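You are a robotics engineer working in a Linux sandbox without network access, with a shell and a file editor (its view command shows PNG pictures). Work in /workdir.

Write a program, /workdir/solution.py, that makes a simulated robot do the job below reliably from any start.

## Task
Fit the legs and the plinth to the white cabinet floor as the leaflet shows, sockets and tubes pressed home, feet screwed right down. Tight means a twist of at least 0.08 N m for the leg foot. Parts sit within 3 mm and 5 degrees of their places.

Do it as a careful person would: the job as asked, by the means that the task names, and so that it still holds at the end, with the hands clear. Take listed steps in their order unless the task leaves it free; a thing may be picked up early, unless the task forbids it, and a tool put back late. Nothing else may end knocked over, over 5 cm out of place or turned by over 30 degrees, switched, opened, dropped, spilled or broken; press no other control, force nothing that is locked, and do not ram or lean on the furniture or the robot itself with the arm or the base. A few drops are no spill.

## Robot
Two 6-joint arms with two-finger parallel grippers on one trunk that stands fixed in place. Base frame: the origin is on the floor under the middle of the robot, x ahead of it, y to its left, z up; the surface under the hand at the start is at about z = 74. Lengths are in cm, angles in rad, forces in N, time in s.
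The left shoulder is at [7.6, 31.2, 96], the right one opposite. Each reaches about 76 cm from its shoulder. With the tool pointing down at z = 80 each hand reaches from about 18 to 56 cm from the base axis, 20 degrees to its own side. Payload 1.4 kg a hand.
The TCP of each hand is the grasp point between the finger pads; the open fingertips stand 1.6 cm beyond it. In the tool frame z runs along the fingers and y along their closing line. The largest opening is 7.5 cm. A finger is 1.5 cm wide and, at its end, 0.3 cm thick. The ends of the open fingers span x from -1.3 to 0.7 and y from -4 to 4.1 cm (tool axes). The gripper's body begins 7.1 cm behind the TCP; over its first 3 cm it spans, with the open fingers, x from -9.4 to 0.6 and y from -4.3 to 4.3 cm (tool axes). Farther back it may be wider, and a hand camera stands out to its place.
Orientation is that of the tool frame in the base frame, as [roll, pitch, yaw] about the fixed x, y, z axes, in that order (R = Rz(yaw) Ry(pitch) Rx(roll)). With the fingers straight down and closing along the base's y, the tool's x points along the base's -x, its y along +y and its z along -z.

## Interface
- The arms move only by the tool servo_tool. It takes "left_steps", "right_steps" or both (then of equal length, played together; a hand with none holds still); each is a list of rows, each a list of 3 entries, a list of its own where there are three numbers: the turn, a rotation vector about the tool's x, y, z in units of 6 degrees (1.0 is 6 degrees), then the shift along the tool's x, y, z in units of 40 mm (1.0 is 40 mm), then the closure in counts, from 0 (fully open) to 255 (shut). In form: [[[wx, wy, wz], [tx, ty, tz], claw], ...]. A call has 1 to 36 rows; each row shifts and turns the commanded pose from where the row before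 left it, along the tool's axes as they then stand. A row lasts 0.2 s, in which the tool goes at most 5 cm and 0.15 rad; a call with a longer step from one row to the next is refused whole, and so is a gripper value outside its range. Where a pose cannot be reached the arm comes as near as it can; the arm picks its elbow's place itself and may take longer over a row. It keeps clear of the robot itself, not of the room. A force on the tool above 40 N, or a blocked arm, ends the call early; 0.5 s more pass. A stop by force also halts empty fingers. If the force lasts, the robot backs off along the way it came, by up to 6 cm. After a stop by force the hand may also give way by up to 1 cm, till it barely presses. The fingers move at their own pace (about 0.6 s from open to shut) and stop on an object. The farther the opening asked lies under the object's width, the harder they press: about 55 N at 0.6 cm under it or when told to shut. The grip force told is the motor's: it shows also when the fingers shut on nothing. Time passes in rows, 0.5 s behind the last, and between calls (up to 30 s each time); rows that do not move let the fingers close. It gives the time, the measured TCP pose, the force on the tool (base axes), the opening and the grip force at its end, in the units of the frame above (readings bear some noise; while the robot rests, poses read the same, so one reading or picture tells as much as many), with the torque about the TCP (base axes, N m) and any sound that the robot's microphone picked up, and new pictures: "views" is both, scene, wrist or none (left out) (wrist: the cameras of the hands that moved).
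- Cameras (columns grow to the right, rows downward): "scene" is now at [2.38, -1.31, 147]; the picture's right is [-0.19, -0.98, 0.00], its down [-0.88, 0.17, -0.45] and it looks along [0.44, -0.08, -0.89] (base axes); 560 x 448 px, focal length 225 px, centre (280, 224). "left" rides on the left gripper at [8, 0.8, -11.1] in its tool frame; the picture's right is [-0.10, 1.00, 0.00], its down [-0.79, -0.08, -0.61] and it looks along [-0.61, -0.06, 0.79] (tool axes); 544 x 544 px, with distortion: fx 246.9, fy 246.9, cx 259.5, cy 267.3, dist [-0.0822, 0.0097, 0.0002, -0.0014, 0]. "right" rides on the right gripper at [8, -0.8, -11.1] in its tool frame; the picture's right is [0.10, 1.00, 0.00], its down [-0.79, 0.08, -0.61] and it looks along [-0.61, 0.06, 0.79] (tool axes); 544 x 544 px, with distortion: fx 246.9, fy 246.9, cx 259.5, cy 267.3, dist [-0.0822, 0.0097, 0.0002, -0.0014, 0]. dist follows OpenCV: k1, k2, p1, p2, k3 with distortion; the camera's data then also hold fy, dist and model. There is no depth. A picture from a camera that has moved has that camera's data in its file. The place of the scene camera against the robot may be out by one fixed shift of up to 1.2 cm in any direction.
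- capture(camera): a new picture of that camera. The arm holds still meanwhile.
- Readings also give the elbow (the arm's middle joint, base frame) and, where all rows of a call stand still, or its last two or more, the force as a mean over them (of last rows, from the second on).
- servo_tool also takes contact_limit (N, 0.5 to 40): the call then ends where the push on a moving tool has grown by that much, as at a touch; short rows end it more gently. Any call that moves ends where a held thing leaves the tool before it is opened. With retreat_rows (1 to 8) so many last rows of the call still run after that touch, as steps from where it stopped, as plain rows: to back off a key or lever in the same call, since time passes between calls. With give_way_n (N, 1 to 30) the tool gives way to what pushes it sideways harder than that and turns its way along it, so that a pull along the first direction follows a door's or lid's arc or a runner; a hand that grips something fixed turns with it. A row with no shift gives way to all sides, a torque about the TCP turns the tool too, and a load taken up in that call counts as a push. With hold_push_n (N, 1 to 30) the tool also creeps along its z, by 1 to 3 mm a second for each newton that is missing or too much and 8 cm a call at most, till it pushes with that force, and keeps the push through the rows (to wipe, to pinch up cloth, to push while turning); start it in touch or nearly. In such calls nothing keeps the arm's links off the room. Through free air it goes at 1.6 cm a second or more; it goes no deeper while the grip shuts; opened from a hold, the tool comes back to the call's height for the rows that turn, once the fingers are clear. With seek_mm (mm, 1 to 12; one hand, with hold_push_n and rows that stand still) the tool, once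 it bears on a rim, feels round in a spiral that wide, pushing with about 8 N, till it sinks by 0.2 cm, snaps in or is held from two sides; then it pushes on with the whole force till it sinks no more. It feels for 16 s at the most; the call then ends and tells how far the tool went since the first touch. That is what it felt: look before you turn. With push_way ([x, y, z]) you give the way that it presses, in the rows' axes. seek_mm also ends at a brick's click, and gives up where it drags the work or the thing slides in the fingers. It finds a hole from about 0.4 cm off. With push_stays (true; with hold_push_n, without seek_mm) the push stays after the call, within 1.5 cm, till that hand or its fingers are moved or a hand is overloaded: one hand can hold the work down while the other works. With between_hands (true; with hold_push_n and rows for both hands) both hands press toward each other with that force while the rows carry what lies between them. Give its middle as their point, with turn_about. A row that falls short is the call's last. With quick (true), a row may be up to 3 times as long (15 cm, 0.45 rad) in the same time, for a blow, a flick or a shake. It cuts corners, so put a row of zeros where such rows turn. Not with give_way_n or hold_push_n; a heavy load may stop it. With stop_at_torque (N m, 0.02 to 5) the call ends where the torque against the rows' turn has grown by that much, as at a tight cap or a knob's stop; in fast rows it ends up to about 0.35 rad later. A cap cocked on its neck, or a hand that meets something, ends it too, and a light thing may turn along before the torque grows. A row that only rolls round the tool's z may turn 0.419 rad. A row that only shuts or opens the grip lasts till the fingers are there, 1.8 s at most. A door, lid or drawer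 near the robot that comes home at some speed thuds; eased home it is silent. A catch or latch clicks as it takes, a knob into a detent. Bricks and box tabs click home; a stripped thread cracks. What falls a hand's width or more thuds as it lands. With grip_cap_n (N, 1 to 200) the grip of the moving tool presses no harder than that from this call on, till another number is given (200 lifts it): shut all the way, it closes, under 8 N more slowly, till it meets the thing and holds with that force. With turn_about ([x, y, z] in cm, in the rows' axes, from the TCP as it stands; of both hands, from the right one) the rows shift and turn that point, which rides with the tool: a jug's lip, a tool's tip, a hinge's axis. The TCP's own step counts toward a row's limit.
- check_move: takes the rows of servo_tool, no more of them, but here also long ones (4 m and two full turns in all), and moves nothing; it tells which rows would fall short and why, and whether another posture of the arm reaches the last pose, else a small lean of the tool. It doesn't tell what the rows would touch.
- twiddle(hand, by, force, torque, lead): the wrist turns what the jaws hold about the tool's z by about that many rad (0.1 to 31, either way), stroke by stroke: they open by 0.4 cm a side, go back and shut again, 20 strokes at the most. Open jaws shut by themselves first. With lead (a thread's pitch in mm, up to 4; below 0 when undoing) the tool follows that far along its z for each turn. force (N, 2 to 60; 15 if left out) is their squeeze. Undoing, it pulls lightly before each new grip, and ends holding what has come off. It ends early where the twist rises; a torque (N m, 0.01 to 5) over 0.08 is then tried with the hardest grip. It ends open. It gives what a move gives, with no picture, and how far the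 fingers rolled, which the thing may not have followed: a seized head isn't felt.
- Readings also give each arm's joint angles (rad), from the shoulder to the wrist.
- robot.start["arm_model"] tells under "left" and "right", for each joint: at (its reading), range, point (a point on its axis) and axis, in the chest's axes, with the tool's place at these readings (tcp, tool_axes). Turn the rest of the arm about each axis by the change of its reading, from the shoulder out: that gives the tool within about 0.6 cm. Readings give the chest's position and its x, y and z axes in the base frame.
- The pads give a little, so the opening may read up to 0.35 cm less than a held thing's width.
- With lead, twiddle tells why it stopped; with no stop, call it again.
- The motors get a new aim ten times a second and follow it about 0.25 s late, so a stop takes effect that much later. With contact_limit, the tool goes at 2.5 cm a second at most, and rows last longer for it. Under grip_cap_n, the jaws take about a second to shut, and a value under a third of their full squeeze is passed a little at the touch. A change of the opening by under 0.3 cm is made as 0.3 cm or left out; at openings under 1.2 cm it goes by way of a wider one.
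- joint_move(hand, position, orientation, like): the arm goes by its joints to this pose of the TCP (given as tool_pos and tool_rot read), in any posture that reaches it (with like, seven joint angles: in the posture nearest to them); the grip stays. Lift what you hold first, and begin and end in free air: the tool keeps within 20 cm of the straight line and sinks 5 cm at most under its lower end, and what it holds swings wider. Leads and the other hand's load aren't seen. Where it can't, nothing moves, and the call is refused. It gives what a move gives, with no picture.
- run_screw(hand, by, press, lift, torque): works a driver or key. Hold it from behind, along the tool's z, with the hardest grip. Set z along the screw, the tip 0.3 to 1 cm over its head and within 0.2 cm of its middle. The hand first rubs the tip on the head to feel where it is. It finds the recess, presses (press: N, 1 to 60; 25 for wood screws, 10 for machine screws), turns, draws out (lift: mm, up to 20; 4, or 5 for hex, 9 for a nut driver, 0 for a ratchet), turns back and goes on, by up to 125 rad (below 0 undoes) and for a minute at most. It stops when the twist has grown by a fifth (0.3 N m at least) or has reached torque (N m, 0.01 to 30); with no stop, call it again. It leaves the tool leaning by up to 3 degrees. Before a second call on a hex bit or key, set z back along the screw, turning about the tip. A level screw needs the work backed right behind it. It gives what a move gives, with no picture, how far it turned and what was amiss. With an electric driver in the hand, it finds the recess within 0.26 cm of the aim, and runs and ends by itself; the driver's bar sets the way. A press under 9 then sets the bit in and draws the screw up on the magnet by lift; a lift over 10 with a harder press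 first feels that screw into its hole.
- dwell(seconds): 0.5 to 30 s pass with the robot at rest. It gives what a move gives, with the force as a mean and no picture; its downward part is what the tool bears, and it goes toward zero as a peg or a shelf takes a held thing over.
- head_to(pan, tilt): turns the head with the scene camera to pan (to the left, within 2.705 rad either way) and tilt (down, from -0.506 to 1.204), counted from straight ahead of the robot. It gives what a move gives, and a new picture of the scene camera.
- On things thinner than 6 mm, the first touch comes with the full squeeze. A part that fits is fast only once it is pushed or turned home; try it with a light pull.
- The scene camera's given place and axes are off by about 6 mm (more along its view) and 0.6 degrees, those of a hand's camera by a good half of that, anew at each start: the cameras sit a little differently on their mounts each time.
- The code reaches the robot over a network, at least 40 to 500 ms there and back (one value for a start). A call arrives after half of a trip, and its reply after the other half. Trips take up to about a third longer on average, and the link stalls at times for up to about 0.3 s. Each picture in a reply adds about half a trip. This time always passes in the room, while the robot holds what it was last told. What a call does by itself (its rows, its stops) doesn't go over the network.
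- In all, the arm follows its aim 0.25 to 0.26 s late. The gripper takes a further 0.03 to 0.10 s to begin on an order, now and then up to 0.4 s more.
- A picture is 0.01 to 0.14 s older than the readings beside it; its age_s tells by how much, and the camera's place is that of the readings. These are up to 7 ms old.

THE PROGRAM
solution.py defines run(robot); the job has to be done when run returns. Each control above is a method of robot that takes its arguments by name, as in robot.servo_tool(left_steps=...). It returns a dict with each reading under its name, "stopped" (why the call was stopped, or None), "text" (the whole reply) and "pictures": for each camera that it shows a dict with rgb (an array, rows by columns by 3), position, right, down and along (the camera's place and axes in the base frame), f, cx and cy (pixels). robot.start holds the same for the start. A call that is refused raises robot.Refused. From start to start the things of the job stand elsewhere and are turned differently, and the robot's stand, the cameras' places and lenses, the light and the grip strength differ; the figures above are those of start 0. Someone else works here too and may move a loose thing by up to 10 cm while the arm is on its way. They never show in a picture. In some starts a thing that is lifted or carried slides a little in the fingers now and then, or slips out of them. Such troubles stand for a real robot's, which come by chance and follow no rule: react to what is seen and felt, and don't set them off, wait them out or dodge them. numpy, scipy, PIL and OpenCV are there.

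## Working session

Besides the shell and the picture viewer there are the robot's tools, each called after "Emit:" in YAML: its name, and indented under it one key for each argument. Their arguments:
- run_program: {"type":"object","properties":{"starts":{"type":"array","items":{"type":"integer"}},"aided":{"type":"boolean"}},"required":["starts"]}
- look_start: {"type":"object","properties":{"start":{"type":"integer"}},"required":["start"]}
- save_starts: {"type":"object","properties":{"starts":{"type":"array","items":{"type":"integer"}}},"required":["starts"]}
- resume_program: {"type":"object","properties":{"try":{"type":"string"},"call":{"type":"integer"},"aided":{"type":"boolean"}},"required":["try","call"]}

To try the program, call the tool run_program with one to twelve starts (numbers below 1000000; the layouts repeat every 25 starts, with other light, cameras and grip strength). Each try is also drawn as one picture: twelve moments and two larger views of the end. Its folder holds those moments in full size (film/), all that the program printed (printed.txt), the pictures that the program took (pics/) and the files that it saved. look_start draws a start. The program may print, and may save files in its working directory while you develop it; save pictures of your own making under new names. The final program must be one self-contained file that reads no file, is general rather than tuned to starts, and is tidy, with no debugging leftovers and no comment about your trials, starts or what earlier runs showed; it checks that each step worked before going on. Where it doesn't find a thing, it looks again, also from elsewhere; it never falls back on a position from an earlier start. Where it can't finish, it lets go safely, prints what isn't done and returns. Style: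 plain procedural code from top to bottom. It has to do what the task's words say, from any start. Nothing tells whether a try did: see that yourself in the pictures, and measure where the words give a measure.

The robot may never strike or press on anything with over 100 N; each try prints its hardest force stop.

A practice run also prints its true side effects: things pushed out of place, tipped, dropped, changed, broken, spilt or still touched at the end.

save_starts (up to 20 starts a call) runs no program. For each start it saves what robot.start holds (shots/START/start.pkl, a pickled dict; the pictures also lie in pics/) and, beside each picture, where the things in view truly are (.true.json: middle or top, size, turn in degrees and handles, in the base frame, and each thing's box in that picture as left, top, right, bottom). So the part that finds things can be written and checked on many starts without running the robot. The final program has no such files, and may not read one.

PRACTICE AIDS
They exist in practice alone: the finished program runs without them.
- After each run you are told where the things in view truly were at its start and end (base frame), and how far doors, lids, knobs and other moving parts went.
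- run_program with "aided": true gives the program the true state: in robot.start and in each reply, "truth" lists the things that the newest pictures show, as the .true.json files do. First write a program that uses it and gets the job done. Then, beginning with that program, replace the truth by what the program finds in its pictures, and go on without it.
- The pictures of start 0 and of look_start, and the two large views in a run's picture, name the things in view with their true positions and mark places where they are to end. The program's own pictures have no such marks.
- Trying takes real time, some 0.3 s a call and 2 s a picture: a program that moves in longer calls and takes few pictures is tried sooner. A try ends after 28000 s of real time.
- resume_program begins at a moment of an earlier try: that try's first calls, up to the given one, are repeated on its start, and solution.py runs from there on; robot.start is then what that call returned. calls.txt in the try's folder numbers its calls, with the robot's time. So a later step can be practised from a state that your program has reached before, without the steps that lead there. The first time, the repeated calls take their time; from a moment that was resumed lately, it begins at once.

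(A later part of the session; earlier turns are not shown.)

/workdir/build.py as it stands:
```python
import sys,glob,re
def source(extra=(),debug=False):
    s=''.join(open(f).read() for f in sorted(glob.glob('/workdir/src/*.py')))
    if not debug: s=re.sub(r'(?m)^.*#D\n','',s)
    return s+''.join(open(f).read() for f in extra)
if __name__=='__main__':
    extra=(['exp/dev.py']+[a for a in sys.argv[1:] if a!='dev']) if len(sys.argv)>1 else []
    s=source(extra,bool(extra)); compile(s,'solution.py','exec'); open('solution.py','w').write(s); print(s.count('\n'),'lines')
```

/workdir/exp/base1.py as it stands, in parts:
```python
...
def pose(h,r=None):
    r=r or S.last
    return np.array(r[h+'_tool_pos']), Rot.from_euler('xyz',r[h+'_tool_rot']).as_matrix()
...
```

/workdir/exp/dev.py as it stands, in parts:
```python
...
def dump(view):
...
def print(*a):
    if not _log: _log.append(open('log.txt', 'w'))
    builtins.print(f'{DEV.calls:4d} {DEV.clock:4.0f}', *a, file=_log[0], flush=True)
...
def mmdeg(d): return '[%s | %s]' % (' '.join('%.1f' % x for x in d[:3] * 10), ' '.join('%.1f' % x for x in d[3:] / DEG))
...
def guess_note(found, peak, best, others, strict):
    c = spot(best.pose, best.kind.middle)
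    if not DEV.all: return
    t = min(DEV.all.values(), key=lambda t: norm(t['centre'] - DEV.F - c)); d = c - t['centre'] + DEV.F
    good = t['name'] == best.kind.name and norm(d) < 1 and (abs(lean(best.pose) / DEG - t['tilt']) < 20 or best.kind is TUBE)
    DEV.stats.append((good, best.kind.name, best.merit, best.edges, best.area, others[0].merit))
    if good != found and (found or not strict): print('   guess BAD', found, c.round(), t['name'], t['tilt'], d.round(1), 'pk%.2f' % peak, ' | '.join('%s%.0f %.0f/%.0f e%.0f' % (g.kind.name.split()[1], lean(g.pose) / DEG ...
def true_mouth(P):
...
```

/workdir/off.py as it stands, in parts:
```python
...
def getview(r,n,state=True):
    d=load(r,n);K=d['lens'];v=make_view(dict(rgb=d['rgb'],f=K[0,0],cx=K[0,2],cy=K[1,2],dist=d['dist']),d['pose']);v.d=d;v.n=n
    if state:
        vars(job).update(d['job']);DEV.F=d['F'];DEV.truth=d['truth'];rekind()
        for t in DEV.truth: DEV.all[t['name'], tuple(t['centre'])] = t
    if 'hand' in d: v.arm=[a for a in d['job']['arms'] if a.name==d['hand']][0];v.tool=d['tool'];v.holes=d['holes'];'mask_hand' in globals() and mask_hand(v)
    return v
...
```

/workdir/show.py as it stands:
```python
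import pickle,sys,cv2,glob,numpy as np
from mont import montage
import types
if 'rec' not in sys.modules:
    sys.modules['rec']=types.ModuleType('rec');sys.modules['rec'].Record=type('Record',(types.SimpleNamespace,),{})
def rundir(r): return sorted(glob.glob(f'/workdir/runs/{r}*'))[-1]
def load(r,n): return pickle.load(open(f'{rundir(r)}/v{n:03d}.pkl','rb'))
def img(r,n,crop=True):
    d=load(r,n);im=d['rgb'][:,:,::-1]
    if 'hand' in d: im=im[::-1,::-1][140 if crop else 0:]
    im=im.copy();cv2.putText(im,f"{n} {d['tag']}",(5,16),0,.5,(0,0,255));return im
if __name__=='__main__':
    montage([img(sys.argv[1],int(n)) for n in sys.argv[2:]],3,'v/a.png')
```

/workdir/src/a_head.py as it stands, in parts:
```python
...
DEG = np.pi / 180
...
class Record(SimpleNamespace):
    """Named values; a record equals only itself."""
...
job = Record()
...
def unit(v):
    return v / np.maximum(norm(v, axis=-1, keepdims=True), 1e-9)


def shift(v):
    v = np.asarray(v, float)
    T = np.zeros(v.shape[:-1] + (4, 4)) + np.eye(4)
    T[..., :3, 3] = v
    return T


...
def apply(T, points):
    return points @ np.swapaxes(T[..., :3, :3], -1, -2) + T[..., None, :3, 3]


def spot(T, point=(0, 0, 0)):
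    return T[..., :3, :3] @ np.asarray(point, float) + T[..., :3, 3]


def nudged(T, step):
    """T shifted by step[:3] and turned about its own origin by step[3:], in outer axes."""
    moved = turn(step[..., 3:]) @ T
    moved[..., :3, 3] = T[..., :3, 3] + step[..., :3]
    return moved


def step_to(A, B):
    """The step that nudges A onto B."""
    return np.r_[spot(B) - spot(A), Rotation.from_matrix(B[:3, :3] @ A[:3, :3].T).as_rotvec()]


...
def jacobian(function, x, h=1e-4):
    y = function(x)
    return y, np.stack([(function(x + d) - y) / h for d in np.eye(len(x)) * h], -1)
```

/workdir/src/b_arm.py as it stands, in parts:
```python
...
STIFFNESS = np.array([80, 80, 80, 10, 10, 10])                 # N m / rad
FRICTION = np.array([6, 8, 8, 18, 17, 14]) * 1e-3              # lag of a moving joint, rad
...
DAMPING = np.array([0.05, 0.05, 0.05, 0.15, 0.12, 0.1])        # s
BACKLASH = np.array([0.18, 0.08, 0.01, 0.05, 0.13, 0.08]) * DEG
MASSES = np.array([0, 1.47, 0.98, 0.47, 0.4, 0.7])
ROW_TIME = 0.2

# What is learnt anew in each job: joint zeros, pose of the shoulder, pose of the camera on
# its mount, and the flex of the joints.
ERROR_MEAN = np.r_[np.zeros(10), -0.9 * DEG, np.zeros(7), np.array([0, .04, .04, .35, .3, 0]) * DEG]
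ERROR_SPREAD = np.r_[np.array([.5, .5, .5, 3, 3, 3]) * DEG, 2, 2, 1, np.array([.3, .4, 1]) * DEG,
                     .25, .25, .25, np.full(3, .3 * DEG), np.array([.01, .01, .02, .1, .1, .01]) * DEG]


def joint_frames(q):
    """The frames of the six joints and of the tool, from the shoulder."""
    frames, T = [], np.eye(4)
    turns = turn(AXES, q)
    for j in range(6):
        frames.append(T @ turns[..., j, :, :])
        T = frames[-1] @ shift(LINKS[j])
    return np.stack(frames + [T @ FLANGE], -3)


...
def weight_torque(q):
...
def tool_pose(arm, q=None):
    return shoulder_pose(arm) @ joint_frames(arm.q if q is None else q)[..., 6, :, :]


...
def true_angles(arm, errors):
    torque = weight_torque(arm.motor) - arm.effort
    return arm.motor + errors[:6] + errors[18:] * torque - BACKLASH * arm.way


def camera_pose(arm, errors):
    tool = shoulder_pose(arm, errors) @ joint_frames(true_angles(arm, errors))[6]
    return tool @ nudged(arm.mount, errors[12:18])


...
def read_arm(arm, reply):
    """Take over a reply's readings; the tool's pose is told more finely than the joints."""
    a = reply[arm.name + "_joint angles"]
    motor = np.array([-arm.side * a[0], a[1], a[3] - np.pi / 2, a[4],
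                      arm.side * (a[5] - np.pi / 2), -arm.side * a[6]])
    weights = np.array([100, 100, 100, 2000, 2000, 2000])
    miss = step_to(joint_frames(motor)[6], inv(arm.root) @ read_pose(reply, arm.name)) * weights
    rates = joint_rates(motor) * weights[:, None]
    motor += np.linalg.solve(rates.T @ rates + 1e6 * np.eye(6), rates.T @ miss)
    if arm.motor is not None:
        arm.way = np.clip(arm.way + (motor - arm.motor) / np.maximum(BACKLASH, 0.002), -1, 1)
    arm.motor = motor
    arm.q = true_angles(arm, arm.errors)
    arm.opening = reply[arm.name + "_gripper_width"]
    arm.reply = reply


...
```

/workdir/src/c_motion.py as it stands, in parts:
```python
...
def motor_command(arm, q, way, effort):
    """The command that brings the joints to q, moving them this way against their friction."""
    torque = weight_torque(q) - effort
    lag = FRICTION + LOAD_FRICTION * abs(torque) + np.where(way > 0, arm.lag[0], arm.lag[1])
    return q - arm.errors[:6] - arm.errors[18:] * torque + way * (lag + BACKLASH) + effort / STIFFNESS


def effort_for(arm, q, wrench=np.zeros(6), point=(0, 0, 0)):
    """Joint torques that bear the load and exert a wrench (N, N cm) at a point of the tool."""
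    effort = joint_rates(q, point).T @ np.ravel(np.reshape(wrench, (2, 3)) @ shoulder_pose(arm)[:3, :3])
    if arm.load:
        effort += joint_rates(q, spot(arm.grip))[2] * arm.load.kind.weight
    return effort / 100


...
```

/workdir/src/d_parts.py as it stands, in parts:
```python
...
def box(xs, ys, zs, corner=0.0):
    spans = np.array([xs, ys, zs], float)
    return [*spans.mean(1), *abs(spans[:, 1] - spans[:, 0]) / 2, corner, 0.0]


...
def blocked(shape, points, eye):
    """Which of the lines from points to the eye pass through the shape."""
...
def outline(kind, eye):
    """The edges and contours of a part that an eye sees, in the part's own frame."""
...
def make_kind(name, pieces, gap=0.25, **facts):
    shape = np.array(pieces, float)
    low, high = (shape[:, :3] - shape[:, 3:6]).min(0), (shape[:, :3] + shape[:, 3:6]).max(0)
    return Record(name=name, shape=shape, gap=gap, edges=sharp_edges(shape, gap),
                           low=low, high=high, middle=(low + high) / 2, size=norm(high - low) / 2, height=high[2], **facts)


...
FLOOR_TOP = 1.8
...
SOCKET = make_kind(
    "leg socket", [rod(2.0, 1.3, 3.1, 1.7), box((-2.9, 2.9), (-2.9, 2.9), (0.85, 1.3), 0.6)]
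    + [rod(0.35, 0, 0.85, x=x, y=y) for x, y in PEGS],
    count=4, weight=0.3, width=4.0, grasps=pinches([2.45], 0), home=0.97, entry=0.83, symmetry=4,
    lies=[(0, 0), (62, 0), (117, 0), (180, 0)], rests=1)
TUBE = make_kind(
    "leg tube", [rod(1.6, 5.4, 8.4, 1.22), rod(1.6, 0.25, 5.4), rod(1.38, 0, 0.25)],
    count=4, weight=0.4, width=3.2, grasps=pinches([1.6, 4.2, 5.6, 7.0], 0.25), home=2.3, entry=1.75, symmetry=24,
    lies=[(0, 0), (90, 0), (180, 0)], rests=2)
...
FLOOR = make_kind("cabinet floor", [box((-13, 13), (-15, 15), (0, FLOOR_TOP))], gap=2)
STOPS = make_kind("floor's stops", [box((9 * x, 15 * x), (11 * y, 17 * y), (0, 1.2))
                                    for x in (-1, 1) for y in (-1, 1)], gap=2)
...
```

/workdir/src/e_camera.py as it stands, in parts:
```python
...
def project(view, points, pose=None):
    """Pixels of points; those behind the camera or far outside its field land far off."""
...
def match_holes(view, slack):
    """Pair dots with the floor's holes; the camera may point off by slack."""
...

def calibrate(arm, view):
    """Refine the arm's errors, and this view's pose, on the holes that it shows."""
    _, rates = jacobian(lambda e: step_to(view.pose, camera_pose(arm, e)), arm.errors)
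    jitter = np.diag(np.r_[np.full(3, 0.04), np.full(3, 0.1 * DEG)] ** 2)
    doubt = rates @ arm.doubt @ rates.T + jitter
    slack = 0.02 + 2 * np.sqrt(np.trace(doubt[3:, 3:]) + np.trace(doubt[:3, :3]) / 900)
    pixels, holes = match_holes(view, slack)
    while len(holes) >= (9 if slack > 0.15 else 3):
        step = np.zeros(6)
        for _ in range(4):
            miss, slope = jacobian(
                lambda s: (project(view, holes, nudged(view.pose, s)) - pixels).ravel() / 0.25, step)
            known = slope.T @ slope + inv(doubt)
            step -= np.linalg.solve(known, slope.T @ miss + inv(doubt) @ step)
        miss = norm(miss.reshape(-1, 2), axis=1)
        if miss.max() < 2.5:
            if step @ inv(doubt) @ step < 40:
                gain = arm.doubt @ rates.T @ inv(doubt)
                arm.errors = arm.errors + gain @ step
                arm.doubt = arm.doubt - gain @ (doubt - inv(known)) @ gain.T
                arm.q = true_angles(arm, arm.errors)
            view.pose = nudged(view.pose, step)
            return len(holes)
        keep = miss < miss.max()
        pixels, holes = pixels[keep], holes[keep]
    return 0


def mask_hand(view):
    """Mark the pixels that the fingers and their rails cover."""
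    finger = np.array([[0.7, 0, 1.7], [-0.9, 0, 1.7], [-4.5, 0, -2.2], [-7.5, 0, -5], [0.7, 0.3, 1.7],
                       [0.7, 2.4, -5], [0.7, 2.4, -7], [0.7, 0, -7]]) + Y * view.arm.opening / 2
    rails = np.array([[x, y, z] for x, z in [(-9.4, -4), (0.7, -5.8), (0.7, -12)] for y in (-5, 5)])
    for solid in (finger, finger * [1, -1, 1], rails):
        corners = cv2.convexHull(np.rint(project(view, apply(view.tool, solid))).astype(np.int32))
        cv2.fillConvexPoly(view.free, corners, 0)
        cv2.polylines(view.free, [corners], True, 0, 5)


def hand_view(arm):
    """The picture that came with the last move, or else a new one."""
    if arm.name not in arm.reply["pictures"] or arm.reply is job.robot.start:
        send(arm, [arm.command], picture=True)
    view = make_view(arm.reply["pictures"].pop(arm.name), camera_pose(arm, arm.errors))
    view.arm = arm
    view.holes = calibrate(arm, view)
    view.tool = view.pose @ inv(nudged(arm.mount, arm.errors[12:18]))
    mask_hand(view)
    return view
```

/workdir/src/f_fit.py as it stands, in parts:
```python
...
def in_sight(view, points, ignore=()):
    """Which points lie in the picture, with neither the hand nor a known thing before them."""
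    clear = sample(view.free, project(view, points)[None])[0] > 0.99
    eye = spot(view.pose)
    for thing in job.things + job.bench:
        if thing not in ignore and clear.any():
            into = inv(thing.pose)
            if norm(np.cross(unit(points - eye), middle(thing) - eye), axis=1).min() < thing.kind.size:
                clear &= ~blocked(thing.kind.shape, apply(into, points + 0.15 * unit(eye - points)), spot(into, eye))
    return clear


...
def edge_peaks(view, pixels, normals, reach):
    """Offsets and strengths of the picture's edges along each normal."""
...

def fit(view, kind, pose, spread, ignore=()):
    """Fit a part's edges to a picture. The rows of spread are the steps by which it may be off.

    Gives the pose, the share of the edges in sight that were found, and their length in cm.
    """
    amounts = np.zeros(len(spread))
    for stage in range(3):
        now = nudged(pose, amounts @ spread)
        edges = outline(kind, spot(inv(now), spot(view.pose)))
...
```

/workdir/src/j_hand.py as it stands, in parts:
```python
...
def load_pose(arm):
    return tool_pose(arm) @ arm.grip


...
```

View /workdir/v/a.png

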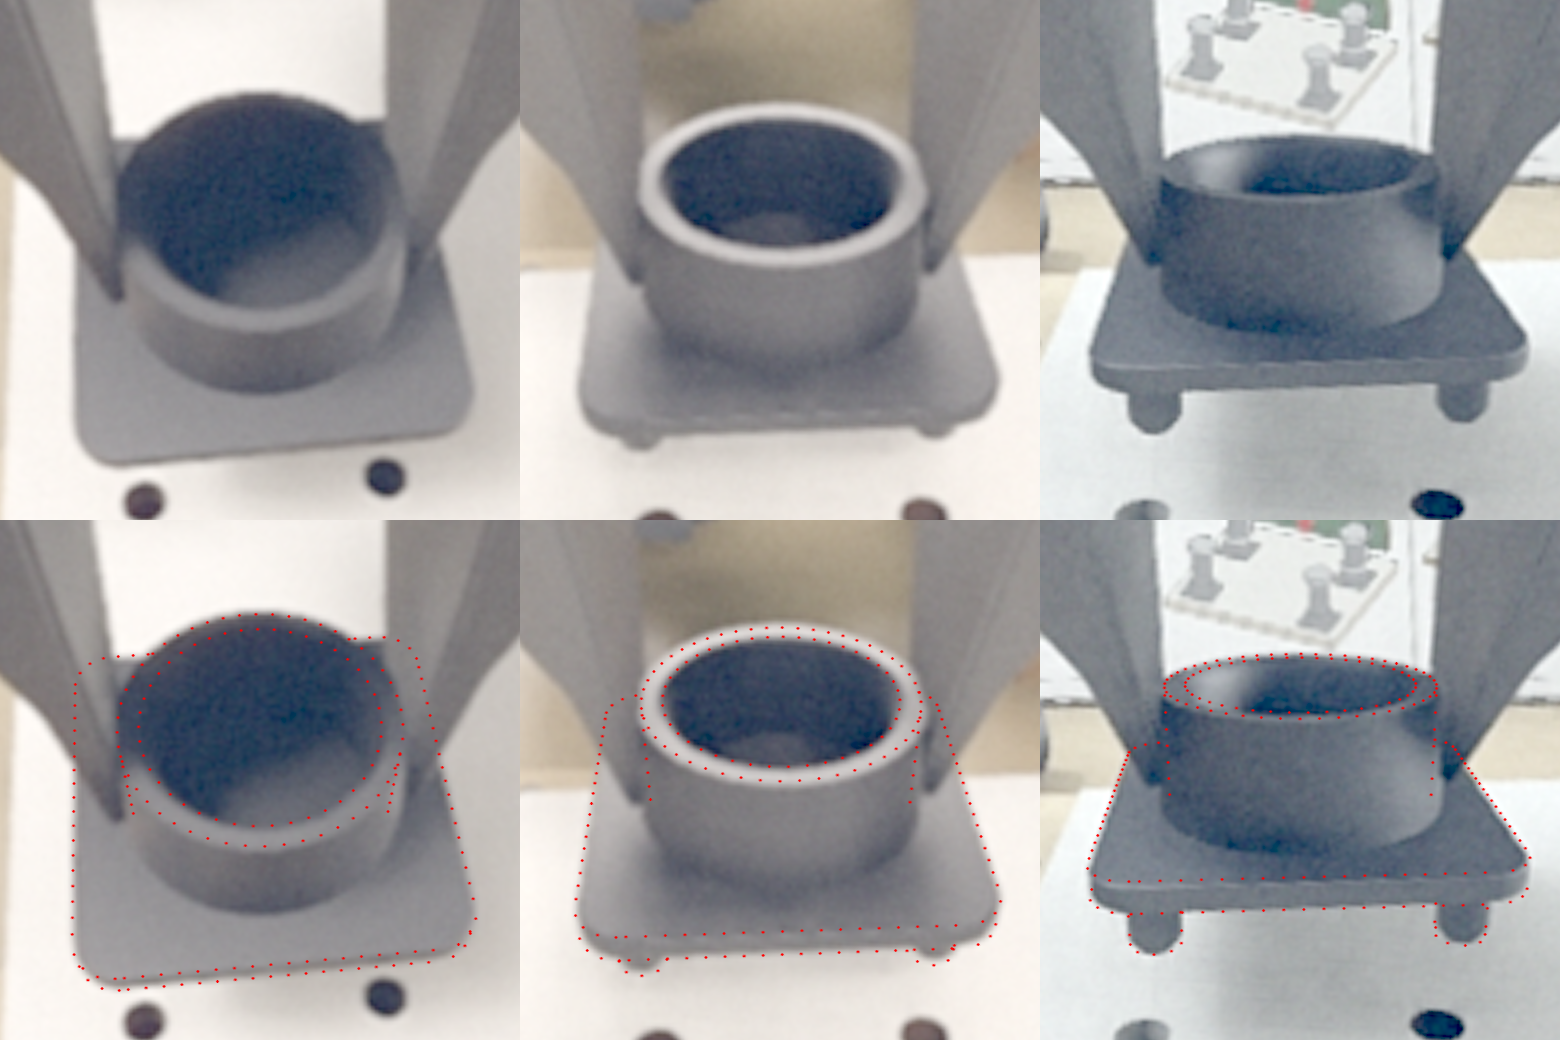

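```bash
cd /workdir && cp -r src src_bak4 && python3 - <<'E'
import re
s=open('src/f_fit.py').read()
i=s.index('def fit(view')
s=s[:i]+'''def seen_edges(view, kind, pose, ignore=()):
    """Points, directions and weights (7) of a part's edges in a view; its contour counts most."""
    eye = spot(inv(pose), spot(view.pose))
    edges = outline(kind, eye)
    edges = edges[in_sight(view, apply(pose, edges[:, :3]), ignore)]
    points, ways = edges[:, :3], edges[:, 3:]
    across = np.cross(ways, unit(eye - points))
    inner = np.all([blocked(kind.shape, 3 * (points + side * unit(across)) - 2 * eye, eye) for side in (-0.03, 0.03)], 0)
    return np.c_[apply(pose, points), ways @ pose[:3, :3].T, kind.gap * norm(across, axis=1) * np.where(inner, 0.3, 1)]


def align(view, edges, pivot, spread):
    """Move edges onto those of a picture. The rows of spread are the steps by which they may be off.

    Gives the amount of each step, the share of the edges that were found, and the amounts' information.
    """
    amounts, points, weights = np.zeros(len(spread)), edges[:, :3] - pivot, edges[:, 6]
    if weights.sum() < 2:
        return amounts, 0.0, np.eye(len(spread))
    for stage in range(3):
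        pixels, rates = jacobian(lambda a: project(view, apply(nudged(shift(pivot), a @ spread), points)), amounts)
        along = project(view, apply(nudged(shift(pivot), amounts @ spread), points + 0.01 * edges[:, 3:6])) - pixels
        normals = unit(along)[:, ::-1] * [1, -1]
        slope = np.einsum("na,nak->nk", normals, rates)
        reach = int(np.clip(2.5 * norm(slope, axis=1).max(), 4, 40)) if stage == 0 else 5
        offsets, strength = edge_peaks(view, pixels, normals, reach)
        blur = max(1.3, reach / 10)
        steps = np.zeros((1, len(spread)))
        if stage == 0:
            field = cv2.GaussianBlur(strength, (0, 1), blur) * blur * 2.5
            trials = np.random.default_rng(0).normal(size=(1500, len(spread))) * np.linspace(0, 1.3, 1500)[:, None] ** 0.4
            columns = np.clip(np.rint(trials @ slope.T).astype(int) + reach, 0, 2 * reach)
            merit = np.minimum(field, 1)[np.arange(len(edges)), columns] @ weights - 0.1 * np.sum(trials ** 2, 1)
            steps = np.r_[steps, trials[np.argsort(-merit)[:6]]]
        for width in np.geomspace(blur, 0.7, 6):
            miss = offsets - (steps @ slope.T)[..., None]
            pull = strength * np.exp(-0.5 * (miss / width) ** 2)
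            share = pull / (pull.sum(2, keepdims=True) + 0.15) * weights[:, None] * 4
            known = np.einsum("sn,na,nb->sab", share.sum(2), slope, slope) + np.eye(len(spread))
            wanted = np.sum(share * offsets, 2) @ slope - amounts
            steps = np.linalg.solve(known, wanted[..., None])[..., 0]
        found = pull.max(2) @ weights
        best = np.argmax(found - 0.1 * np.sum((amounts + steps) ** 2, 1))
        amounts = amounts + steps[best]
    return amounts, found[best] / weights.sum(), known[best]


def fit(view, kind, pose, spread, ignore=()):
    """Fit a part to a picture; gives its pose and the share of its edges that were found."""
    amounts, share, _ = align(view, seen_edges(view, kind, pose, ignore), spot(pose), spread)
    return nudged(pose, amounts @ spread), share


'''
s=s.replace('''    for thing in job.things + job.bench:
        if thing not in ignore''','''    for thing in job.things + job.bench + [arm.load for arm in job.arms if arm.load]:
        if thing not in ignore''')
open('src/f_fit.py','w').write(s)

s=open('src/e_camera.py').read()
i=s.index('def calibrate(');j=s.index('def mask_hand')
s=s[:i]+'''def step_by_holes(view, doubt):
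    """The step that brings a view onto the holes it shows, and the doubt that is left."""
    slack = 0.02 + 2 * np.sqrt(np.trace(doubt[3:, 3:]) + np.trace(doubt[:3, :3]) / 400)
    pixels, holes = match_holes(view, slack)
    while len(holes) >= (9 if slack > 0.15 else 2):
        step = np.zeros(6)
        for _ in range(4):
            miss, slope = jacobian(
                lambda s: (project(view, holes, nudged(view.pose, s)) - pixels).ravel() / 0.3, step)
            known = slope.T @ slope + inv(doubt)
            step -= np.linalg.solve(known, slope.T @ miss + inv(doubt) @ step)
        miss = norm(miss.reshape(-1, 2), axis=1)
        if miss.max() < 2.2 and step @ inv(doubt) @ step < 10 * len(holes):
            view.holes = len(holes)
            return step, inv(known)
        keep = miss < miss.max()
        pixels, holes = pixels[keep], holes[keep]
    return np.zeros(6), doubt


def step_by_edges(view, doubt):
    """The step that brings a view onto the edges of the floor and of its fitted parts."""
    fitted = [thing for thing in job.things if thing.seat is not None and thing.kind in (SOCKET, TUBE)]
    edges = np.vstack([seen_edges(view, FLOOR_FACE, np.eye(4))]
                      + [seen_edges(view, thing.kind, thing.pose, [thing]) for thing in fitted])
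    edges[:, 6] *= np.minimum(10 / norm(edges[:, :3] - spot(view.pose), axis=1), 0.6)
    steps = 1.5 * np.linalg.cholesky(doubt).T
    amounts, view.share, known = align(view, edges, spot(view.pose), steps)
    if view.share < 0.5:
        return np.zeros(6), doubt
    return -amounts @ steps, steps.T @ inv(known + 1.25 * np.eye(6)) @ steps


def calibrate(arm, view):
    """Refine this view's pose, and the arm's errors, on what it shows of the cabinet floor."""
    _, rates = jacobian(lambda e: step_to(view.pose, camera_pose(arm, e)), arm.errors)
    arm.doubt = arm.doubt + np.diag(ERROR_DRIFT ** 2)
    doubt = rates @ arm.doubt @ rates.T + np.diag(np.r_[np.full(3, 0.05), np.full(3, 0.12 * DEG)] ** 2)
    told, view.holes, view.share = view.pose, 0, 0.0
    step, left = step_by_holes(view, doubt)
    view.pose = nudged(told, step)
    if np.trace(left[3:, 3:]) < DEG ** 2:
        step, left = step_by_edges(view, left)
        view.pose = nudged(view.pose, step)
    step = step_to(told, view.pose)
    view.chi = step @ inv(doubt) @ step  #D
    if step @ inv(doubt) @ step < 60:
        gain = arm.doubt @ rates.T @ inv(doubt)
        arm.errors = arm.errors + gain @ step
        arm.doubt = arm.doubt - gain @ (doubt - left) @ gain.T
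        arm.q = true_angles(arm, arm.errors)


'''+s[j:]
s=s.replace('''    view.arm = arm
    view.holes = calibrate(arm, view)
    view.tool = view.pose @ inv(nudged(arm.mount, arm.errors[12:18]))
    mask_hand(view)
''','''    view.arm, view.tool = arm, tool_pose(arm)
    mask_hand(view)
    if arm.load:
        arm.load.pose = load_pose(arm)
    calibrate(arm, view)
    view.tool = view.pose @ inv(nudged(arm.mount, arm.errors[12:18]))
''')
open('src/e_camera.py','w').write(s)
s=open('src/b_arm.py').read()
s=s.replace('''

def joint_frames''','''ERROR_DRIFT = np.r_[np.zeros(6), 0.02, 0.02, 0.005, np.zeros(15)]


def joint_frames''',1)
open('src/b_arm.py','w').write(s)
s=open('src/d_parts.py').read()
s=s.replace('''STOPS = make''','''FLOOR_FACE = make_kind("floor's upper face", [box((-13, 13), (-15, 15), (FLOOR_TOP, FLOOR_TOP))], gap=0.8)
STOPS = make''',1)
open('src/d_parts.py','w').write(s)
E
grep -n "fit(view" src/*.py; sed -n 18,24p src/b_arm.py
cat > cal.py <<'E'
from off import *
def replay(r,verbose=True):
    state={};out=[]
    N=len(glob.glob(rundir(r)+'/v*.pkl'))
    for n in range(1,N):
        v=getview(r,n)
        if not v.arm: continue
        arm=v.arm
        arm.errors,arm.doubt=state.get(arm.name,(ERROR_MEAN.copy(),np.diag(ERROR_SPREAD**2)))
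        arm.q=true_angles(arm,arm.errors);old=v.tool;v.pose=camera_pose(arm,arm.errors);t0=tool_pose(arm)
        if arm.load: arm.load.pose=load_pose(arm)
        t=time.time();calibrate(arm,v);t=time.time()-t
        v.tool=v.pose@inv(nudged(arm.mount,arm.errors[12:18]))
        state[arm.name]=(arm.errors,arm.doubt)
        if verbose and (v.share>0 or v.holes): print(n,arm.name[0],spot(t0).round(),'h',v.holes,'s%.2f chi%.0f'%(v.share,v.chi),mmdeg(step_to(t0,v.tool)),'res',mmdeg(step_to(tool_pose(arm),v.tool))[:-15],arm.load.kind.name if arm.load else '')
        yield v
if __name__=='__main__':
    for r in sys.argv[1:]:
        for v in replay(r): pass
E
python3 cal.py 019_start19
```

```text
src/f_fit.py:98:def fit(view, kind, pose, spread, ignore=()):
src/g_find.py:229:        pose, share, _ = fit(view, TUBE, thing.pose, spread([0.15, 0.15, 0], [0, 0, 2]), [thing])
src/i_look.py:167:    pose, share, length = fit(view, thing.kind, thing.pose, spread([0.35, 0.35, 0.01], [tilts, tilts, 6]), [thing])
src/i_look.py:184:    still = fit(view, kind, pose, np.r_[spread([0.1, 0.1, 0.05], [0, 0, 0]), spin])
src/i_look.py:185:    slid = fit(view, kind, pose, np.r_[spread([0.35, 0.06, 0.35], [1, 6, 0]) @ axes, 2 * spin])
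src/k_job.py:29:            pose, share, _ = fit(view, SOCKET, shift((rim - pose)[2, 3] * Z) @ pose, spread([0.1, 0.1, 0.03], [0, 0, 2]))
src/k_job.py:107:    pose, share, length = fit(view, kind, goal, spread([0.03, 0.03, 0.4], [0, 0, 3]), [thing])
# its mount, and the flex of the joints.
ERROR_MEAN = np.r_[np.zeros(10), -0.9 * DEG, np.zeros(7), np.array([0, .04, .04, .35, .3, 0]) * DEG]
ERROR_SPREAD = np.r_[np.array([.5, .5, .5, 3, 3, 3]) * DEG, 2, 2, 1, np.array([.3, .4, 1]) * DEG,
                     .25, .25, .25, np.full(3, .3 * DEG), np.array([.01, .01, .02, .1, .1, .01]) * DEG]
ERROR_DRIFT = np.r_[np.zeros(6), 0.02, 0.02, 0.005, np.zeros(15)]


1 l [-2.  4. 22.] h 11 s0.96 chi1 [12.1 -0.3 -9.9 | 1.4 1.6 0.4] res [0.0 0.0 -0.1 
2 l [-4.  0. 16.] h 14 s0.96 chi14 [-6.1 5.4 -4.4 | 0.2 0.2 -0.2] res [0.0 0.4 -0.2  
3 l [-4. -0. 15.] h 9 s0.97 chi2 [-1.0 1.3 0.2 | 0.0 -0.0 0.0] res [-0.2 0.1 0.2  
4 l [-4.  6. 13.] h 13 s0.95 chi4 [0.8 -1.7 -0.2 | -0.0 0.0 -0.0] res [-0.0 -0.6 0.0 | 
5 r [-2. -4. 22.] h 14 s0.96 chi3 [-2.2 8.1 -0.2 | -0.5 -2.9 -3.9] res [-0.4 -0.2 -0.1  
6 r [-4. -0. 16.] h 12 s0.93 chi6 [0.3 -4.0 0.4 | -0.5 0.1 -0.4] res [0.0 -0.3 0.2 |  
7 r [-4.  0. 16.] h 8 s0.93 chi11 [0.8 -2.3 -1.9 | -0.1 0.9 -0.1] res [0.3 -0.3 -0.1 | 
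8 r [-4. -6. 14.] h 11 s0.91 chi4 [0.5 -0.5 1.5 | 0.1 0.0 -0.2] res [0.3 -0.5 0.2 | 
9 r [-12. -46.  24.] h 4 s0.92 chi4 [1.0 1.4 -1.0 | -0.1 -0.0 -0.1] res [0.1 0.2 0.0  
10 r [ -7. -39.  24.] h 4 s0.95 chi1 [0.0 0.4 -0.1 | -0.0 -0.0 0.0] res [0.0 0.2 0.1 | 
11 r [ -4. -32.  24.] h 4 s0.94 chi2 [0.4 0.6 -1.6 | 0.1 0.0 0.1] res [0.1 0.4 -0.1  
13 l [-0. 45. 24.] h 0 s0.93 chi2 [-4.5 0.0 -1.0 | -0.1 0.2 0.0] res [-0.2 -0.1 -0.0 | 
14 l [-9. 30. 24.] h 5 s0.97 chi5 [-3.4 -0.3 1.4 | -0.2 0.1 0.1] res [-0.5 -0.0 -0.2  
15 r [ 18. -15.   8.] h 4 s0.85 chi2 [-0.7 0.3 -0.9 | 0.1 0.1 -0.0] res [-0.3 0.2 0.2 
18 l [18. 44. 13.] h 3 s0.99 chi0 [-0.5 0.2 -0.2 | 0.0 0.1 -0.0] res [-0.1 -0.0 0.0 | 
19 l [17. 33. 13.] h 2 s0.98 chi2 [0.1 -1.0 -0.2 | -0.0 -0.0 -0.1] res [-0.2 -0.3 0.3 | 
20 l [ 5. 35. 13.] h 4 s0.94 chi1 [0.3 -0.2 0.2 | -0.1 -0.0 0.0] res [0.1 -0.1 0.2 | 
21 l [ 9. 24.  9.] h 5 s0.93 chi7 [-0.1 0.7 3.0 | -0.1 -0.1 0.1] res [0.3 0.1 0.9 | 
22 r [-14.  25.   7.] h 0 s0.99 chi0 [-0.0 0.1 -0.0 | 0.0 -0.0 0.1] res [-0.1 0.1 0.0  
23 r [  4. -11.   6.] h 5 s0.85 chi16 [-0.9 -2.4 -0.6 | 0.0 0.1 -0.3] res [-0.3 -1.5 -0.2 | leg socket
24 r [  4. -10.   5.] h 3 s0.89 chi8 [-1.1 1.0 -0.8 | -0.0 0.2 0.0] res [-0.7 0.5 -0.8  leg socket
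25 r [  4. -11.   5.] h 3 s0.87 chi16 [0.4 2.5 0.6 | -0.0 -0.0 0.3] res [0.1 1.7 0.3  leg socket
26 r [  4. -10.   8.] h 3 s0.89 chi4 [-0.8 -0.4 0.4 | -0.0 0.1 0.0] res [-0.5 -0.3 0.3  
27 r [-1. 23.  9.] h 0 s0.97 chi1 [-0.2 0.4 0.6 | 0.0 -0.0 0.0] res [-0.1 0.3 0.2  
28 r [-12. -46.  23.] h 3 s0.93 chi1 [0.4 -0.3 -0.1 | -0.0 0.0 -0.1] res [0.2 -0.2 -0.0 |  
29 r [ -7. -39.  23.] h 3 s0.96 chi0 [0.2 -0.1 0.0 | -0.0 -0.0 0.0] res [0.1 -0.1 0.0 | 
30 r [  2. -34.  18.] h 4 s0.94 chi1 [-0.2 -0.1 -0.5 | 0.0 -0.0 0.0] res [-0.1 -0.0 -0.2 | 
31 r [ -1. -24.  24.] h 5 s0.90 chi2 [1.0 -0.4 0.3 | 0.0 -0.1 -0.0] res [0.5 -0.3 0.2 | 
32 r [-2. -7. 24.] h 9 s0.89 chi2 [0.7 -0.1 0.0 | 0.0 0.0 0.1] res [0.3 -0.1 -0.0  
34 l [-0. 45. 24.] h 0 s0.92 chi0 [0.4 0.2 -0.3 | 0.0 -0.0 0.0] res [0.2 0.1 -0.1  
35 l [11. 34. 22.] h 0 s0.94 chi16 [-1.6 1.0 -2.3 | 0.3 0.3 -0.0] res [-0.6 0.4 -1.1  
36 l [-6. 20. 24.] h 8 s0.91 chi3 [0.8 -0.7 -0.7 | -0.1 0.1 -0.0] res [0.2 -0.4 -0.4 | 
41 l [ 5. 11.  6.] h 2 s0.88 chi19 [-1.3 -2.7 -0.5 | -0.2 0.1 -0.4] res [-0.6 -1.3 0.1 | leg socket
42 l [ 4. 10.  5.] h 0 s0.87 chi9 [0.2 1.9 0.6 | 0.1 0.0 -0.0] res [0.2 1.0 0.4  leg socket
43 l [ 4. 10.  5.] h 0 s0.89 chi3 [-0.0 1.1 0.2 | 0.1 0.0 0.0] res [0.0 0.7 0.2  leg socket
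44 l [ 4. 11.  5.] h 0 s0.91 chi3 [0.7 0.9 0.1 | 0.0 0.0 0.1] res [0.4 0.6 0.1 leg socket
45 l [ 4. 10.  8.] h 0 s0.93 chi1 [0.2 -0.0 -0.3 | -0.1 0.1 -0.0] res [0.1 -0.1 -0.3 | 
46 r [ 4. 20.  7.] h 0 s0.76 chi9 [1.0 0.7 0.9 | -0.0 0.1 0.2] res [0.3 0.7 0.1  
47 r [ -9. -10.   6.] h 3 s0.88 chi18 [-0.7 -2.1 2.0 | 0.1 -0.3 -0.3] res [-0.0 -1.2 0.9 | leg socket
48 r [ -9. -10.   5.] h 0 s0.85 chi7 [0.3 0.9 -1.3 | 0.0 -0.1 0.1] res [-0.0 0.5 -0.6  leg socket
49 r [ -9. -10.   8.] h 0 s0.88 chi3 [-0.6 -0.7 0.4 | -0.1 -0.0 0.0] res [-0.3 -0.4 0.3 | 
51 l [-9. 10.  7.] h 0 s0.88 chi11 [-1.5 -1.7 1.4 | -0.2 -0.0 -0.1] res [-0.6 -0.9 0.1 | leg socket
52 l [-9. 10.  5.] h 0 s0.88 chi2 [-0.0 0.3 0.4 | -0.0 -0.0 0.1] res [-0.1 0.2 0.4  leg socket
53 l [-9. 10.  8.] h 0 s0.93 chi3 [1.0 -0.7 -0.4 | -0.1 -0.1 -0.0] res [0.6 -0.4 -0.3 |  
54 l [ 7. 31.  8.] h 0 s0.79 chi16 [2.1 1.4 0.4 | -0.1 -0.2 0.2] res [1.2 0.9 0.5 | 
55 l [-8. -0. 11.] h 0 s0.82 chi25 [-1.1 -1.2 -2.2 | 0.2 0.1 -0.0] res [-0.5 -0.7 -2.0  leg tube
56 r [-9. -0. 12.] h 0 s0.82 chi1 [-0.3 0.0 0.2 | -0.0 0.0 -0.1] res [-0.2 -0.0 0.1 | 
57 r [  5. -11.  12.] h 0 s0.76 chi7 [-1.2 -0.9 0.1 | -0.1 0.1 -0.2] res [-0.7 -0.7 0.0 | leg tube
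58 r [  5. -10.  12.] h 0 s0.78 chi6 [-0.8 -0.3 -0.7 | -0.1 0.2 -0.1] res [-0.6 -0.4 -0.7 | 
60 r [ -7. -39.  24.] h 0 s0.84 chi1 [0.3 0.6 0.2 | 0.1 -0.0 -0.0] res [0.2 0.4 0.1  
61 r [ -7. -40.  24.] h 0 s0.81 chi1 [0.3 -0.2 0.4 | 0.0 -0.1 -0.0] res [0.2 -0.1 0.3 | 
62 r [  2. -34.  18.] h 0 s0.82 chi1 [0.5 -0.0 -0.1 | 0.0 -0.1 0.0] res [0.4 -0.0 -0.0  
63 r [ -1. -24.  24.] h 0 s0.82 chi4 [1.2 0.6 0.3 | 0.1 -0.1 0.0] res [0.7 0.4 0.3  
64 r [-3.  1. 24.] h 0 s0.84 chi5 [0.7 0.0 0.0 | -0.0 0.0 0.2] res [0.2 -0.0 -0.1 | 
66 l [-0. 44. 24.] h 0 s0.84 chi0 [0.2 0.1 -0.0 | -0.0 0.0 0.0] res [0.1 0.0 -0.0  
67 l [11. 34. 24.] h 0 s0.94 chi1 [0.3 0.3 -0.2 | 0.1 0.0 0.0] res [0.1 0.2 -0.2 
68 l [-7. 20. 24.] h 0 s0.84 chi3 [1.0 0.2 -0.1 | 0.1 0.1 -0.0] res [0.3 0.1 -0.2  
72 l [ 8. 24.  8.] h 0 s0.76 chi3 [-0.6 0.3 0.1 | -0.1 0.1 -0.1] res [-0.3 -0.0 0.1 | 
74 l [ 5. 11. 11.] h 0 s0.61 chi23 [0.3 -0.8 3.3 | -0.2 -0.2 -0.1] res [0.3 -0.6 1.9 |  leg tube
```

```bash
cd /workdir && python3 - <<'E'
s=open('src/b_arm.py').read()
i=s.index('# What is learnt anew');j=s.index('def joint_frames')
s=s[:i]+'''# What is learnt anew in each job: joint zeros, pose of the shoulder, pose of the camera on
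# its mount, and the flex (per N m) and backlash of the joints.
ERROR_MEAN = np.r_[np.zeros(10), -0.9, np.zeros(7), 0, .04, .04, .35, .3, 0, .15, .06, .02, .05, .12, .08] * DEG
ERROR_SPREAD = np.r_[np.array([.5, .5, .5, 3, 3, 3]) * DEG, 2, 2, 1, np.array([.3, .4, 1]) * DEG, .25, .25, .25,
                     np.array([.3, .3, .3, .01, .01, .02, .1, .1, .01, .08, .04, .04, .06, .08, .08]) * DEG]
ERROR_DRIFT = np.r_[np.zeros(6), 0.02, 0.02, 0.005, np.zeros(21)]


'''+s[j:]
s=s.replace("BACKLASH = np.array([0.18, 0.08, 0.01, 0.05, 0.13, 0.08]) * DEG\n","")
s=s.replace("errors[18:] * torque - BACKLASH * arm.way","errors[18:24] * torque - errors[24:] * arm.way")
s=s.replace("np.maximum(BACKLASH, 0.002)","0.0025")
open('src/b_arm.py','w').write(s)
s=open('src/c_motion.py').read()
s=s.replace("arm.errors[18:] * torque + way * (lag + BACKLASH)","arm.errors[18:24] * torque + way * (lag + arm.errors[24:])")
open('src/c_motion.py','w').write(s)
E
cat > cal2.py <<'E'
from cal import *
# collect well measured camera poses
D={}
for r in ['019_start%d'%k for k in (10,3,2,19)]:
    for v in replay(r,False):
        if v.share<.6: continue
        a=v.arm;P=np.diag(np.r_[[.3]*3,[.5*DEG]*3]**2)
        st,left=step_by_holes(v,P);v.pose=nudged(v.pose,st)
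        st,left=step_by_edges(v,left);v.pose=nudged(v.pose,st)
        D.setdefault((r,a.name),[]).append(dict(n=v.n,pose=v.pose,info=inv(left)-inv(P)*.99,arm=Record(**{k:vars(a)[k] for k in ('motor','command','way','effort','shoulder','mount')}),errors=a.errors,load=bool(a.load)))
pickle.dump(D,open('poses.pkl','wb'))
for k,L in D.items(): print(k,len(L),L[-1]['errors'][18:]/DEG)
E
python3 cal2.py
```

```text
('019_start10', 'left') 31 [-0.    0.04  0.03  0.41  0.26  0.    0.12  0.05  0.03  0.03  0.1   0.06]
('019_start10', 'right') 12 [ 0.    0.04  0.05  0.29  0.28  0.    0.17  0.08 -0.    0.07  0.14  0.01]
('019_start3', 'left') 19 [ 0.    0.04  0.04  0.28  0.32 -0.    0.12  0.04 -0.02  0.07  0.12  0.03]
('019_start3', 'right') 19 [ 0.    0.03  0.06  0.31  0.29 -0.    0.14  0.03  0.01  0.05  0.1   0.03]
('019_start2', 'left') 23 [ 0.    0.04  0.03  0.32  0.3  -0.    0.14  0.06  0.02  0.04  0.12  0.01]
('019_start2', 'right') 18 [-0.    0.04  0.04  0.31  0.26  0.    0.11  0.07  0.04  0.    0.08  0.07]
('019_start19', 'left') 28 [ 0.    0.03  0.04  0.38  0.38 -0.    0.12  0.07  0.05  0.02  0.11  0.08]
('019_start19', 'right') 31 [-0.    0.04  0.04  0.38  0.3   0.    0.07  0.06  0.04  0.04  0.08  0.04]
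```

```bash
cd /workdir && cat > cal3.py <<'E'
from off import *
D=pickle.load(open('poses.pkl','rb'))
Jit=np.diag(np.r_[[.03]*3,[.07*DEG]*3]**2)
pre={}
for k,L in D.items():
    e0=L[-1]['errors'].copy();e0[24:]=0;rows=[]
    for m in L:
        a=m['arm'];y,J=jacobian(lambda e:step_to(m['pose'],camera_pose(a,e)),e0)
        W=np.linalg.cholesky(inv(inv(m['info'])+Jit)).T
        rows.append((W,y,J,a,m))
    pre[k]=(e0,rows)
def test(name,feats,show=False):
    tot=0;ev=0;co=[]
    for k,(e0,rows) in pre.items():
        A=[];b=[]
        for W,y,J,a,m in rows:
            X_=np.hstack([J[:,:24]*ERROR_SPREAD[:24]]+[J[:,:6]*f(a)*s*DEG for f,s in feats]);A.append(W@X_);b.append(-W@(y+J[:,:24]@(ERROR_MEAN-e0)[:24]))
        A=np.vstack(A);b=np.concatenate(b);H=A.T@A+np.eye(A.shape[1]);x=np.linalg.solve(H,A.T@b);r=A@x-b
        tot+=r@r;ev+=r@r+x@x+np.linalg.slogdet(H)[1];co.append(x[24:]*np.repeat([s for f,s in feats],6))
        if show: print(k,[(m['n'],int(c)) for (_,_,_,_,m),c in zip(rows,(r.reshape(-1,6)**2).sum(1)) if c>12])
    print(name,'%.0f %.0f'%(tot,ev),np.mean(co,0),np.std(co,0))
way=(lambda a:a.way,.1)
test('none',[]);test('way',[way],True)
for w in (.001,.003,.01): test('cmd%g'%w,[(lambda a:np.tanh((a.command-a.motor)/w),.1)])
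for w in (.1,.5): test('tau%g'%w,[(lambda a:np.tanh((STIFFNESS*(a.command-a.motor)-weight_torque(a.motor))/w),.1)])
test('lin',[(lambda a:(a.command-a.motor)/FRICTION,.1)])
test('way+cmd',[way,(lambda a:np.tanh((a.command-a.motor)/.003),.1)])
test('way+scale',[way,(lambda a:a.motor,.3)])
test('way+h1',[way,(lambda a:np.sin(a.motor),.3),(lambda a:np.cos(a.motor),.3)])
test('way+h2',[way,(lambda a:np.sin(2*a.motor),.2),(lambda a:np.cos(2*a.motor),.2)])
E
python3 cal3.py
```

```text
none 3828 4862 [] []
('019_start10', 'left') [(21, 15), (33, 14), (34, 13)]
('019_start10', 'right') []
('019_start3', 'left') [(1, 25), (2, 31), (25, 47), (26, 18), (27, 22), (33, 20), (34, 19), (35, 15), (37, 26), (45, 110), (46, 243)]
('019_start3', 'right') [(5, 18), (7, 13), (8, 16), (10, 12), (12, 12), (20, 17), (31, 12), (39, 91), (41, 216), (42, 184), (47, 186)]
('019_start2', 'left') [(28, 13), (29, 17), (35, 33)]
('019_start2', 'right') [(8, 17), (19, 47), (21, 17), (37, 17)]
('019_start19', 'left') [(2, 22), (3, 37), (35, 25), (41, 66), (54, 16), (55, 47), (72, 18), (74, 35)]
('019_start19', 'right') [(25, 15), (46, 21), (47, 17), (48, 13)]
way 2584 3787 [-0.13 -0.06 -0.01 -0.03 -0.1  -0.03] [0.03 0.02 0.03 0.03 0.03 0.04]
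cmd0.001 2337 3548 [-0.13 -0.09  0.01 -0.01 -0.09 -0.05] [0.03 0.03 0.03 0.03 0.03 0.02]
cmd0.003 2208 3422 [-0.16 -0.09  0.01 -0.01 -0.1  -0.06] [0.03 0.03 0.03 0.03 0.03 0.02]
cmd0.01 2172 3416 [-0.28 -0.09  0.01 -0.02 -0.13 -0.07] [0.05 0.03 0.05 0.04 0.03 0.03]
tau0.1 2707 3853 [-0.13 -0.01  0.   -0.07 -0.13 -0.06] [0.04 0.01 0.01 0.06 0.04 0.03]
tau0.5 2666 3846 [-0.21 -0.01  0.   -0.07 -0.25 -0.11] [0.04 0.01 0.01 0.09 0.06 0.06]
lin 2242 3482 [-0.15 -0.03 -0.   -0.02 -0.14 -0.07] [0.03 0.01 0.01 0.04 0.02 0.03]
way+cmd 1852 3193 [-0.08 -0.   -0.03 -0.04 -0.06 -0.01 -0.08 -0.09  0.03  0.01 -0.05 -0.05] [0.07 0.03 0.02 0.03 0.03 0.03 0.08 0.04 0.04 0.03 0.03 0.05]
way+scale 2217 3567 [-0.13 -0.06  0.01 -0.02 -0.09 -0.03 -0.03 -0.29 -0.2   0.08 -0.1  -0.02] [0.04 0.02 0.05 0.01 0.04 0.04 0.18 0.32 0.14 0.15 0.19 0.04]
way+h1 2112 3534 [-0.13 -0.06  0.01 -0.02 -0.09 -0.02  0.   -0.29 -0.17  0.15 -0.1  -0.05 -0.12  0.13 -0.12  0.03  0.04  0.02] [0.04 0.03 0.05 0.01 0.04 0.04 0.21 0.39 0.22 0.16 0.19 0.06 0.13 0.16 0.23 0.25 0.18 0.09]
way+h2 2083 3538 [-0.13 -0.06  0.01 -0.02 -0.09 -0.02  0.04 -0.1  -0.07  0.1  -0.06 -0.03 -0.04  0.14 -0.08 -0.05  0.02  0.  ] [0.04 0.03 0.05 0.01 0.04 0.04 0.13 0.19 0.16 0.12 0.11 0.06 0.09 0.2  0.07 0.13 0.1  0.03]
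```

```bash
cd /workdir && sed -i 's/    for m in L:/    for m in [m for m in L if k[0]!="019_start3" or m["n"]<38]:/' cal3.py && python3 - <<'E'
s=open('/workdir/cal3.py').read()
s=s[:s.index("test('none'")]+'''
test('way',[way])
for w in (.002,.004,.008): test('cmd%g'%w,[(lambda a:np.tanh((a.command-a.motor)/w),.1)])
for w in (.004,.008): test('clip%g'%w,[(lambda a:np.clip((a.command-a.motor)/w,-1,1),.1)])
cmd=(lambda a:np.tanh((a.command-a.motor)/.005),.1)
test('cmd',[cmd],True)
test('cmd+way',[cmd,way])
test('cmd+lin',[cmd,(lambda a:(a.command-a.motor)/FRICTION,.05)])
test('cmd+tau',[cmd,(lambda a:np.tanh((STIFFNESS*(a.command-a.motor)-weight_torque(a.motor))/.2),.1)])
test('cmd+scale',[cmd,(lambda a:a.motor,.2)])
'''
open('/workdir/cal3.py','w').write(s)
E
python3 cal3.py
```

```text
way 1306 2459 [-0.12 -0.06 -0.01 -0.03 -0.11 -0.04] [0.03 0.02 0.04 0.03 0.02 0.04]
cmd0.002 1053 2223 [-0.14 -0.09  0.01 -0.02 -0.1  -0.05] [0.03 0.03 0.03 0.03 0.03 0.02]
cmd0.004 971 2148 [-0.17 -0.09  0.01 -0.02 -0.11 -0.06] [0.03 0.03 0.03 0.04 0.02 0.02]
cmd0.008 949 2143 [-0.24 -0.09  0.01 -0.02 -0.12 -0.07] [0.03 0.03 0.04 0.04 0.02 0.03]
clip0.004 982 2156 [-0.16 -0.09  0.01 -0.02 -0.11 -0.06] [0.02 0.03 0.03 0.03 0.02 0.02]
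clip0.008 953 2141 [-0.2  -0.09  0.01 -0.02 -0.12 -0.06] [0.03 0.03 0.03 0.04 0.02 0.02]
('019_start10', 'left') []
('019_start10', 'right') []
('019_start3', 'left') [(4, 17), (26, 22), (33, 12), (34, 13), (37, 17)]
('019_start3', 'right') []
('019_start2', 'left') [(2, 14), (4, 14), (29, 14), (34, 20), (36, 12), (46, 12), (51, 32)]
('019_start2', 'right') [(37, 17)]
('019_start19', 'left') [(3, 28), (43, 18), (72, 12), (74, 15)]
('019_start19', 'right') [(46, 23), (48, 14), (58, 14)]
cmd 956 2137 [-0.19 -0.09  0.01 -0.02 -0.11 -0.06] [0.03 0.03 0.03 0.04 0.02 0.02]
cmd+way 693 1987 [-0.11 -0.08  0.02 -0.   -0.04 -0.05 -0.07 -0.01 -0.02 -0.03 -0.08 -0.01] [0.08 0.04 0.02 0.04 0.02 0.04 0.05 0.02 0.02 0.03 0.02 0.03]
cmd+lin 915 2143 [-0.14 -0.03  0.02 -0.01 -0.09 -0.05 -0.04 -0.02 -0.01 -0.01 -0.03 -0.01] [0.06 0.05 0.03 0.03 0.02 0.02 0.04 0.01 0.02 0.01 0.02 0.01]
cmd+tau 853 2079 [-0.16 -0.09  0.01 -0.01 -0.06 -0.05 -0.03 -0.02  0.01 -0.04 -0.11 -0.02] [0.1  0.03 0.03 0.03 0.04 0.02 0.09 0.01 0.01 0.07 0.07 0.02]
cmd+scale 855 2147 [-0.19 -0.09  0.02 -0.02 -0.11 -0.06 -0.03 -0.   -0.1   0.03 -0.14 -0.01] [0.03 0.02 0.02 0.03 0.02 0.03 0.06 0.07 0.08 0.05 0.15 0.03]
```

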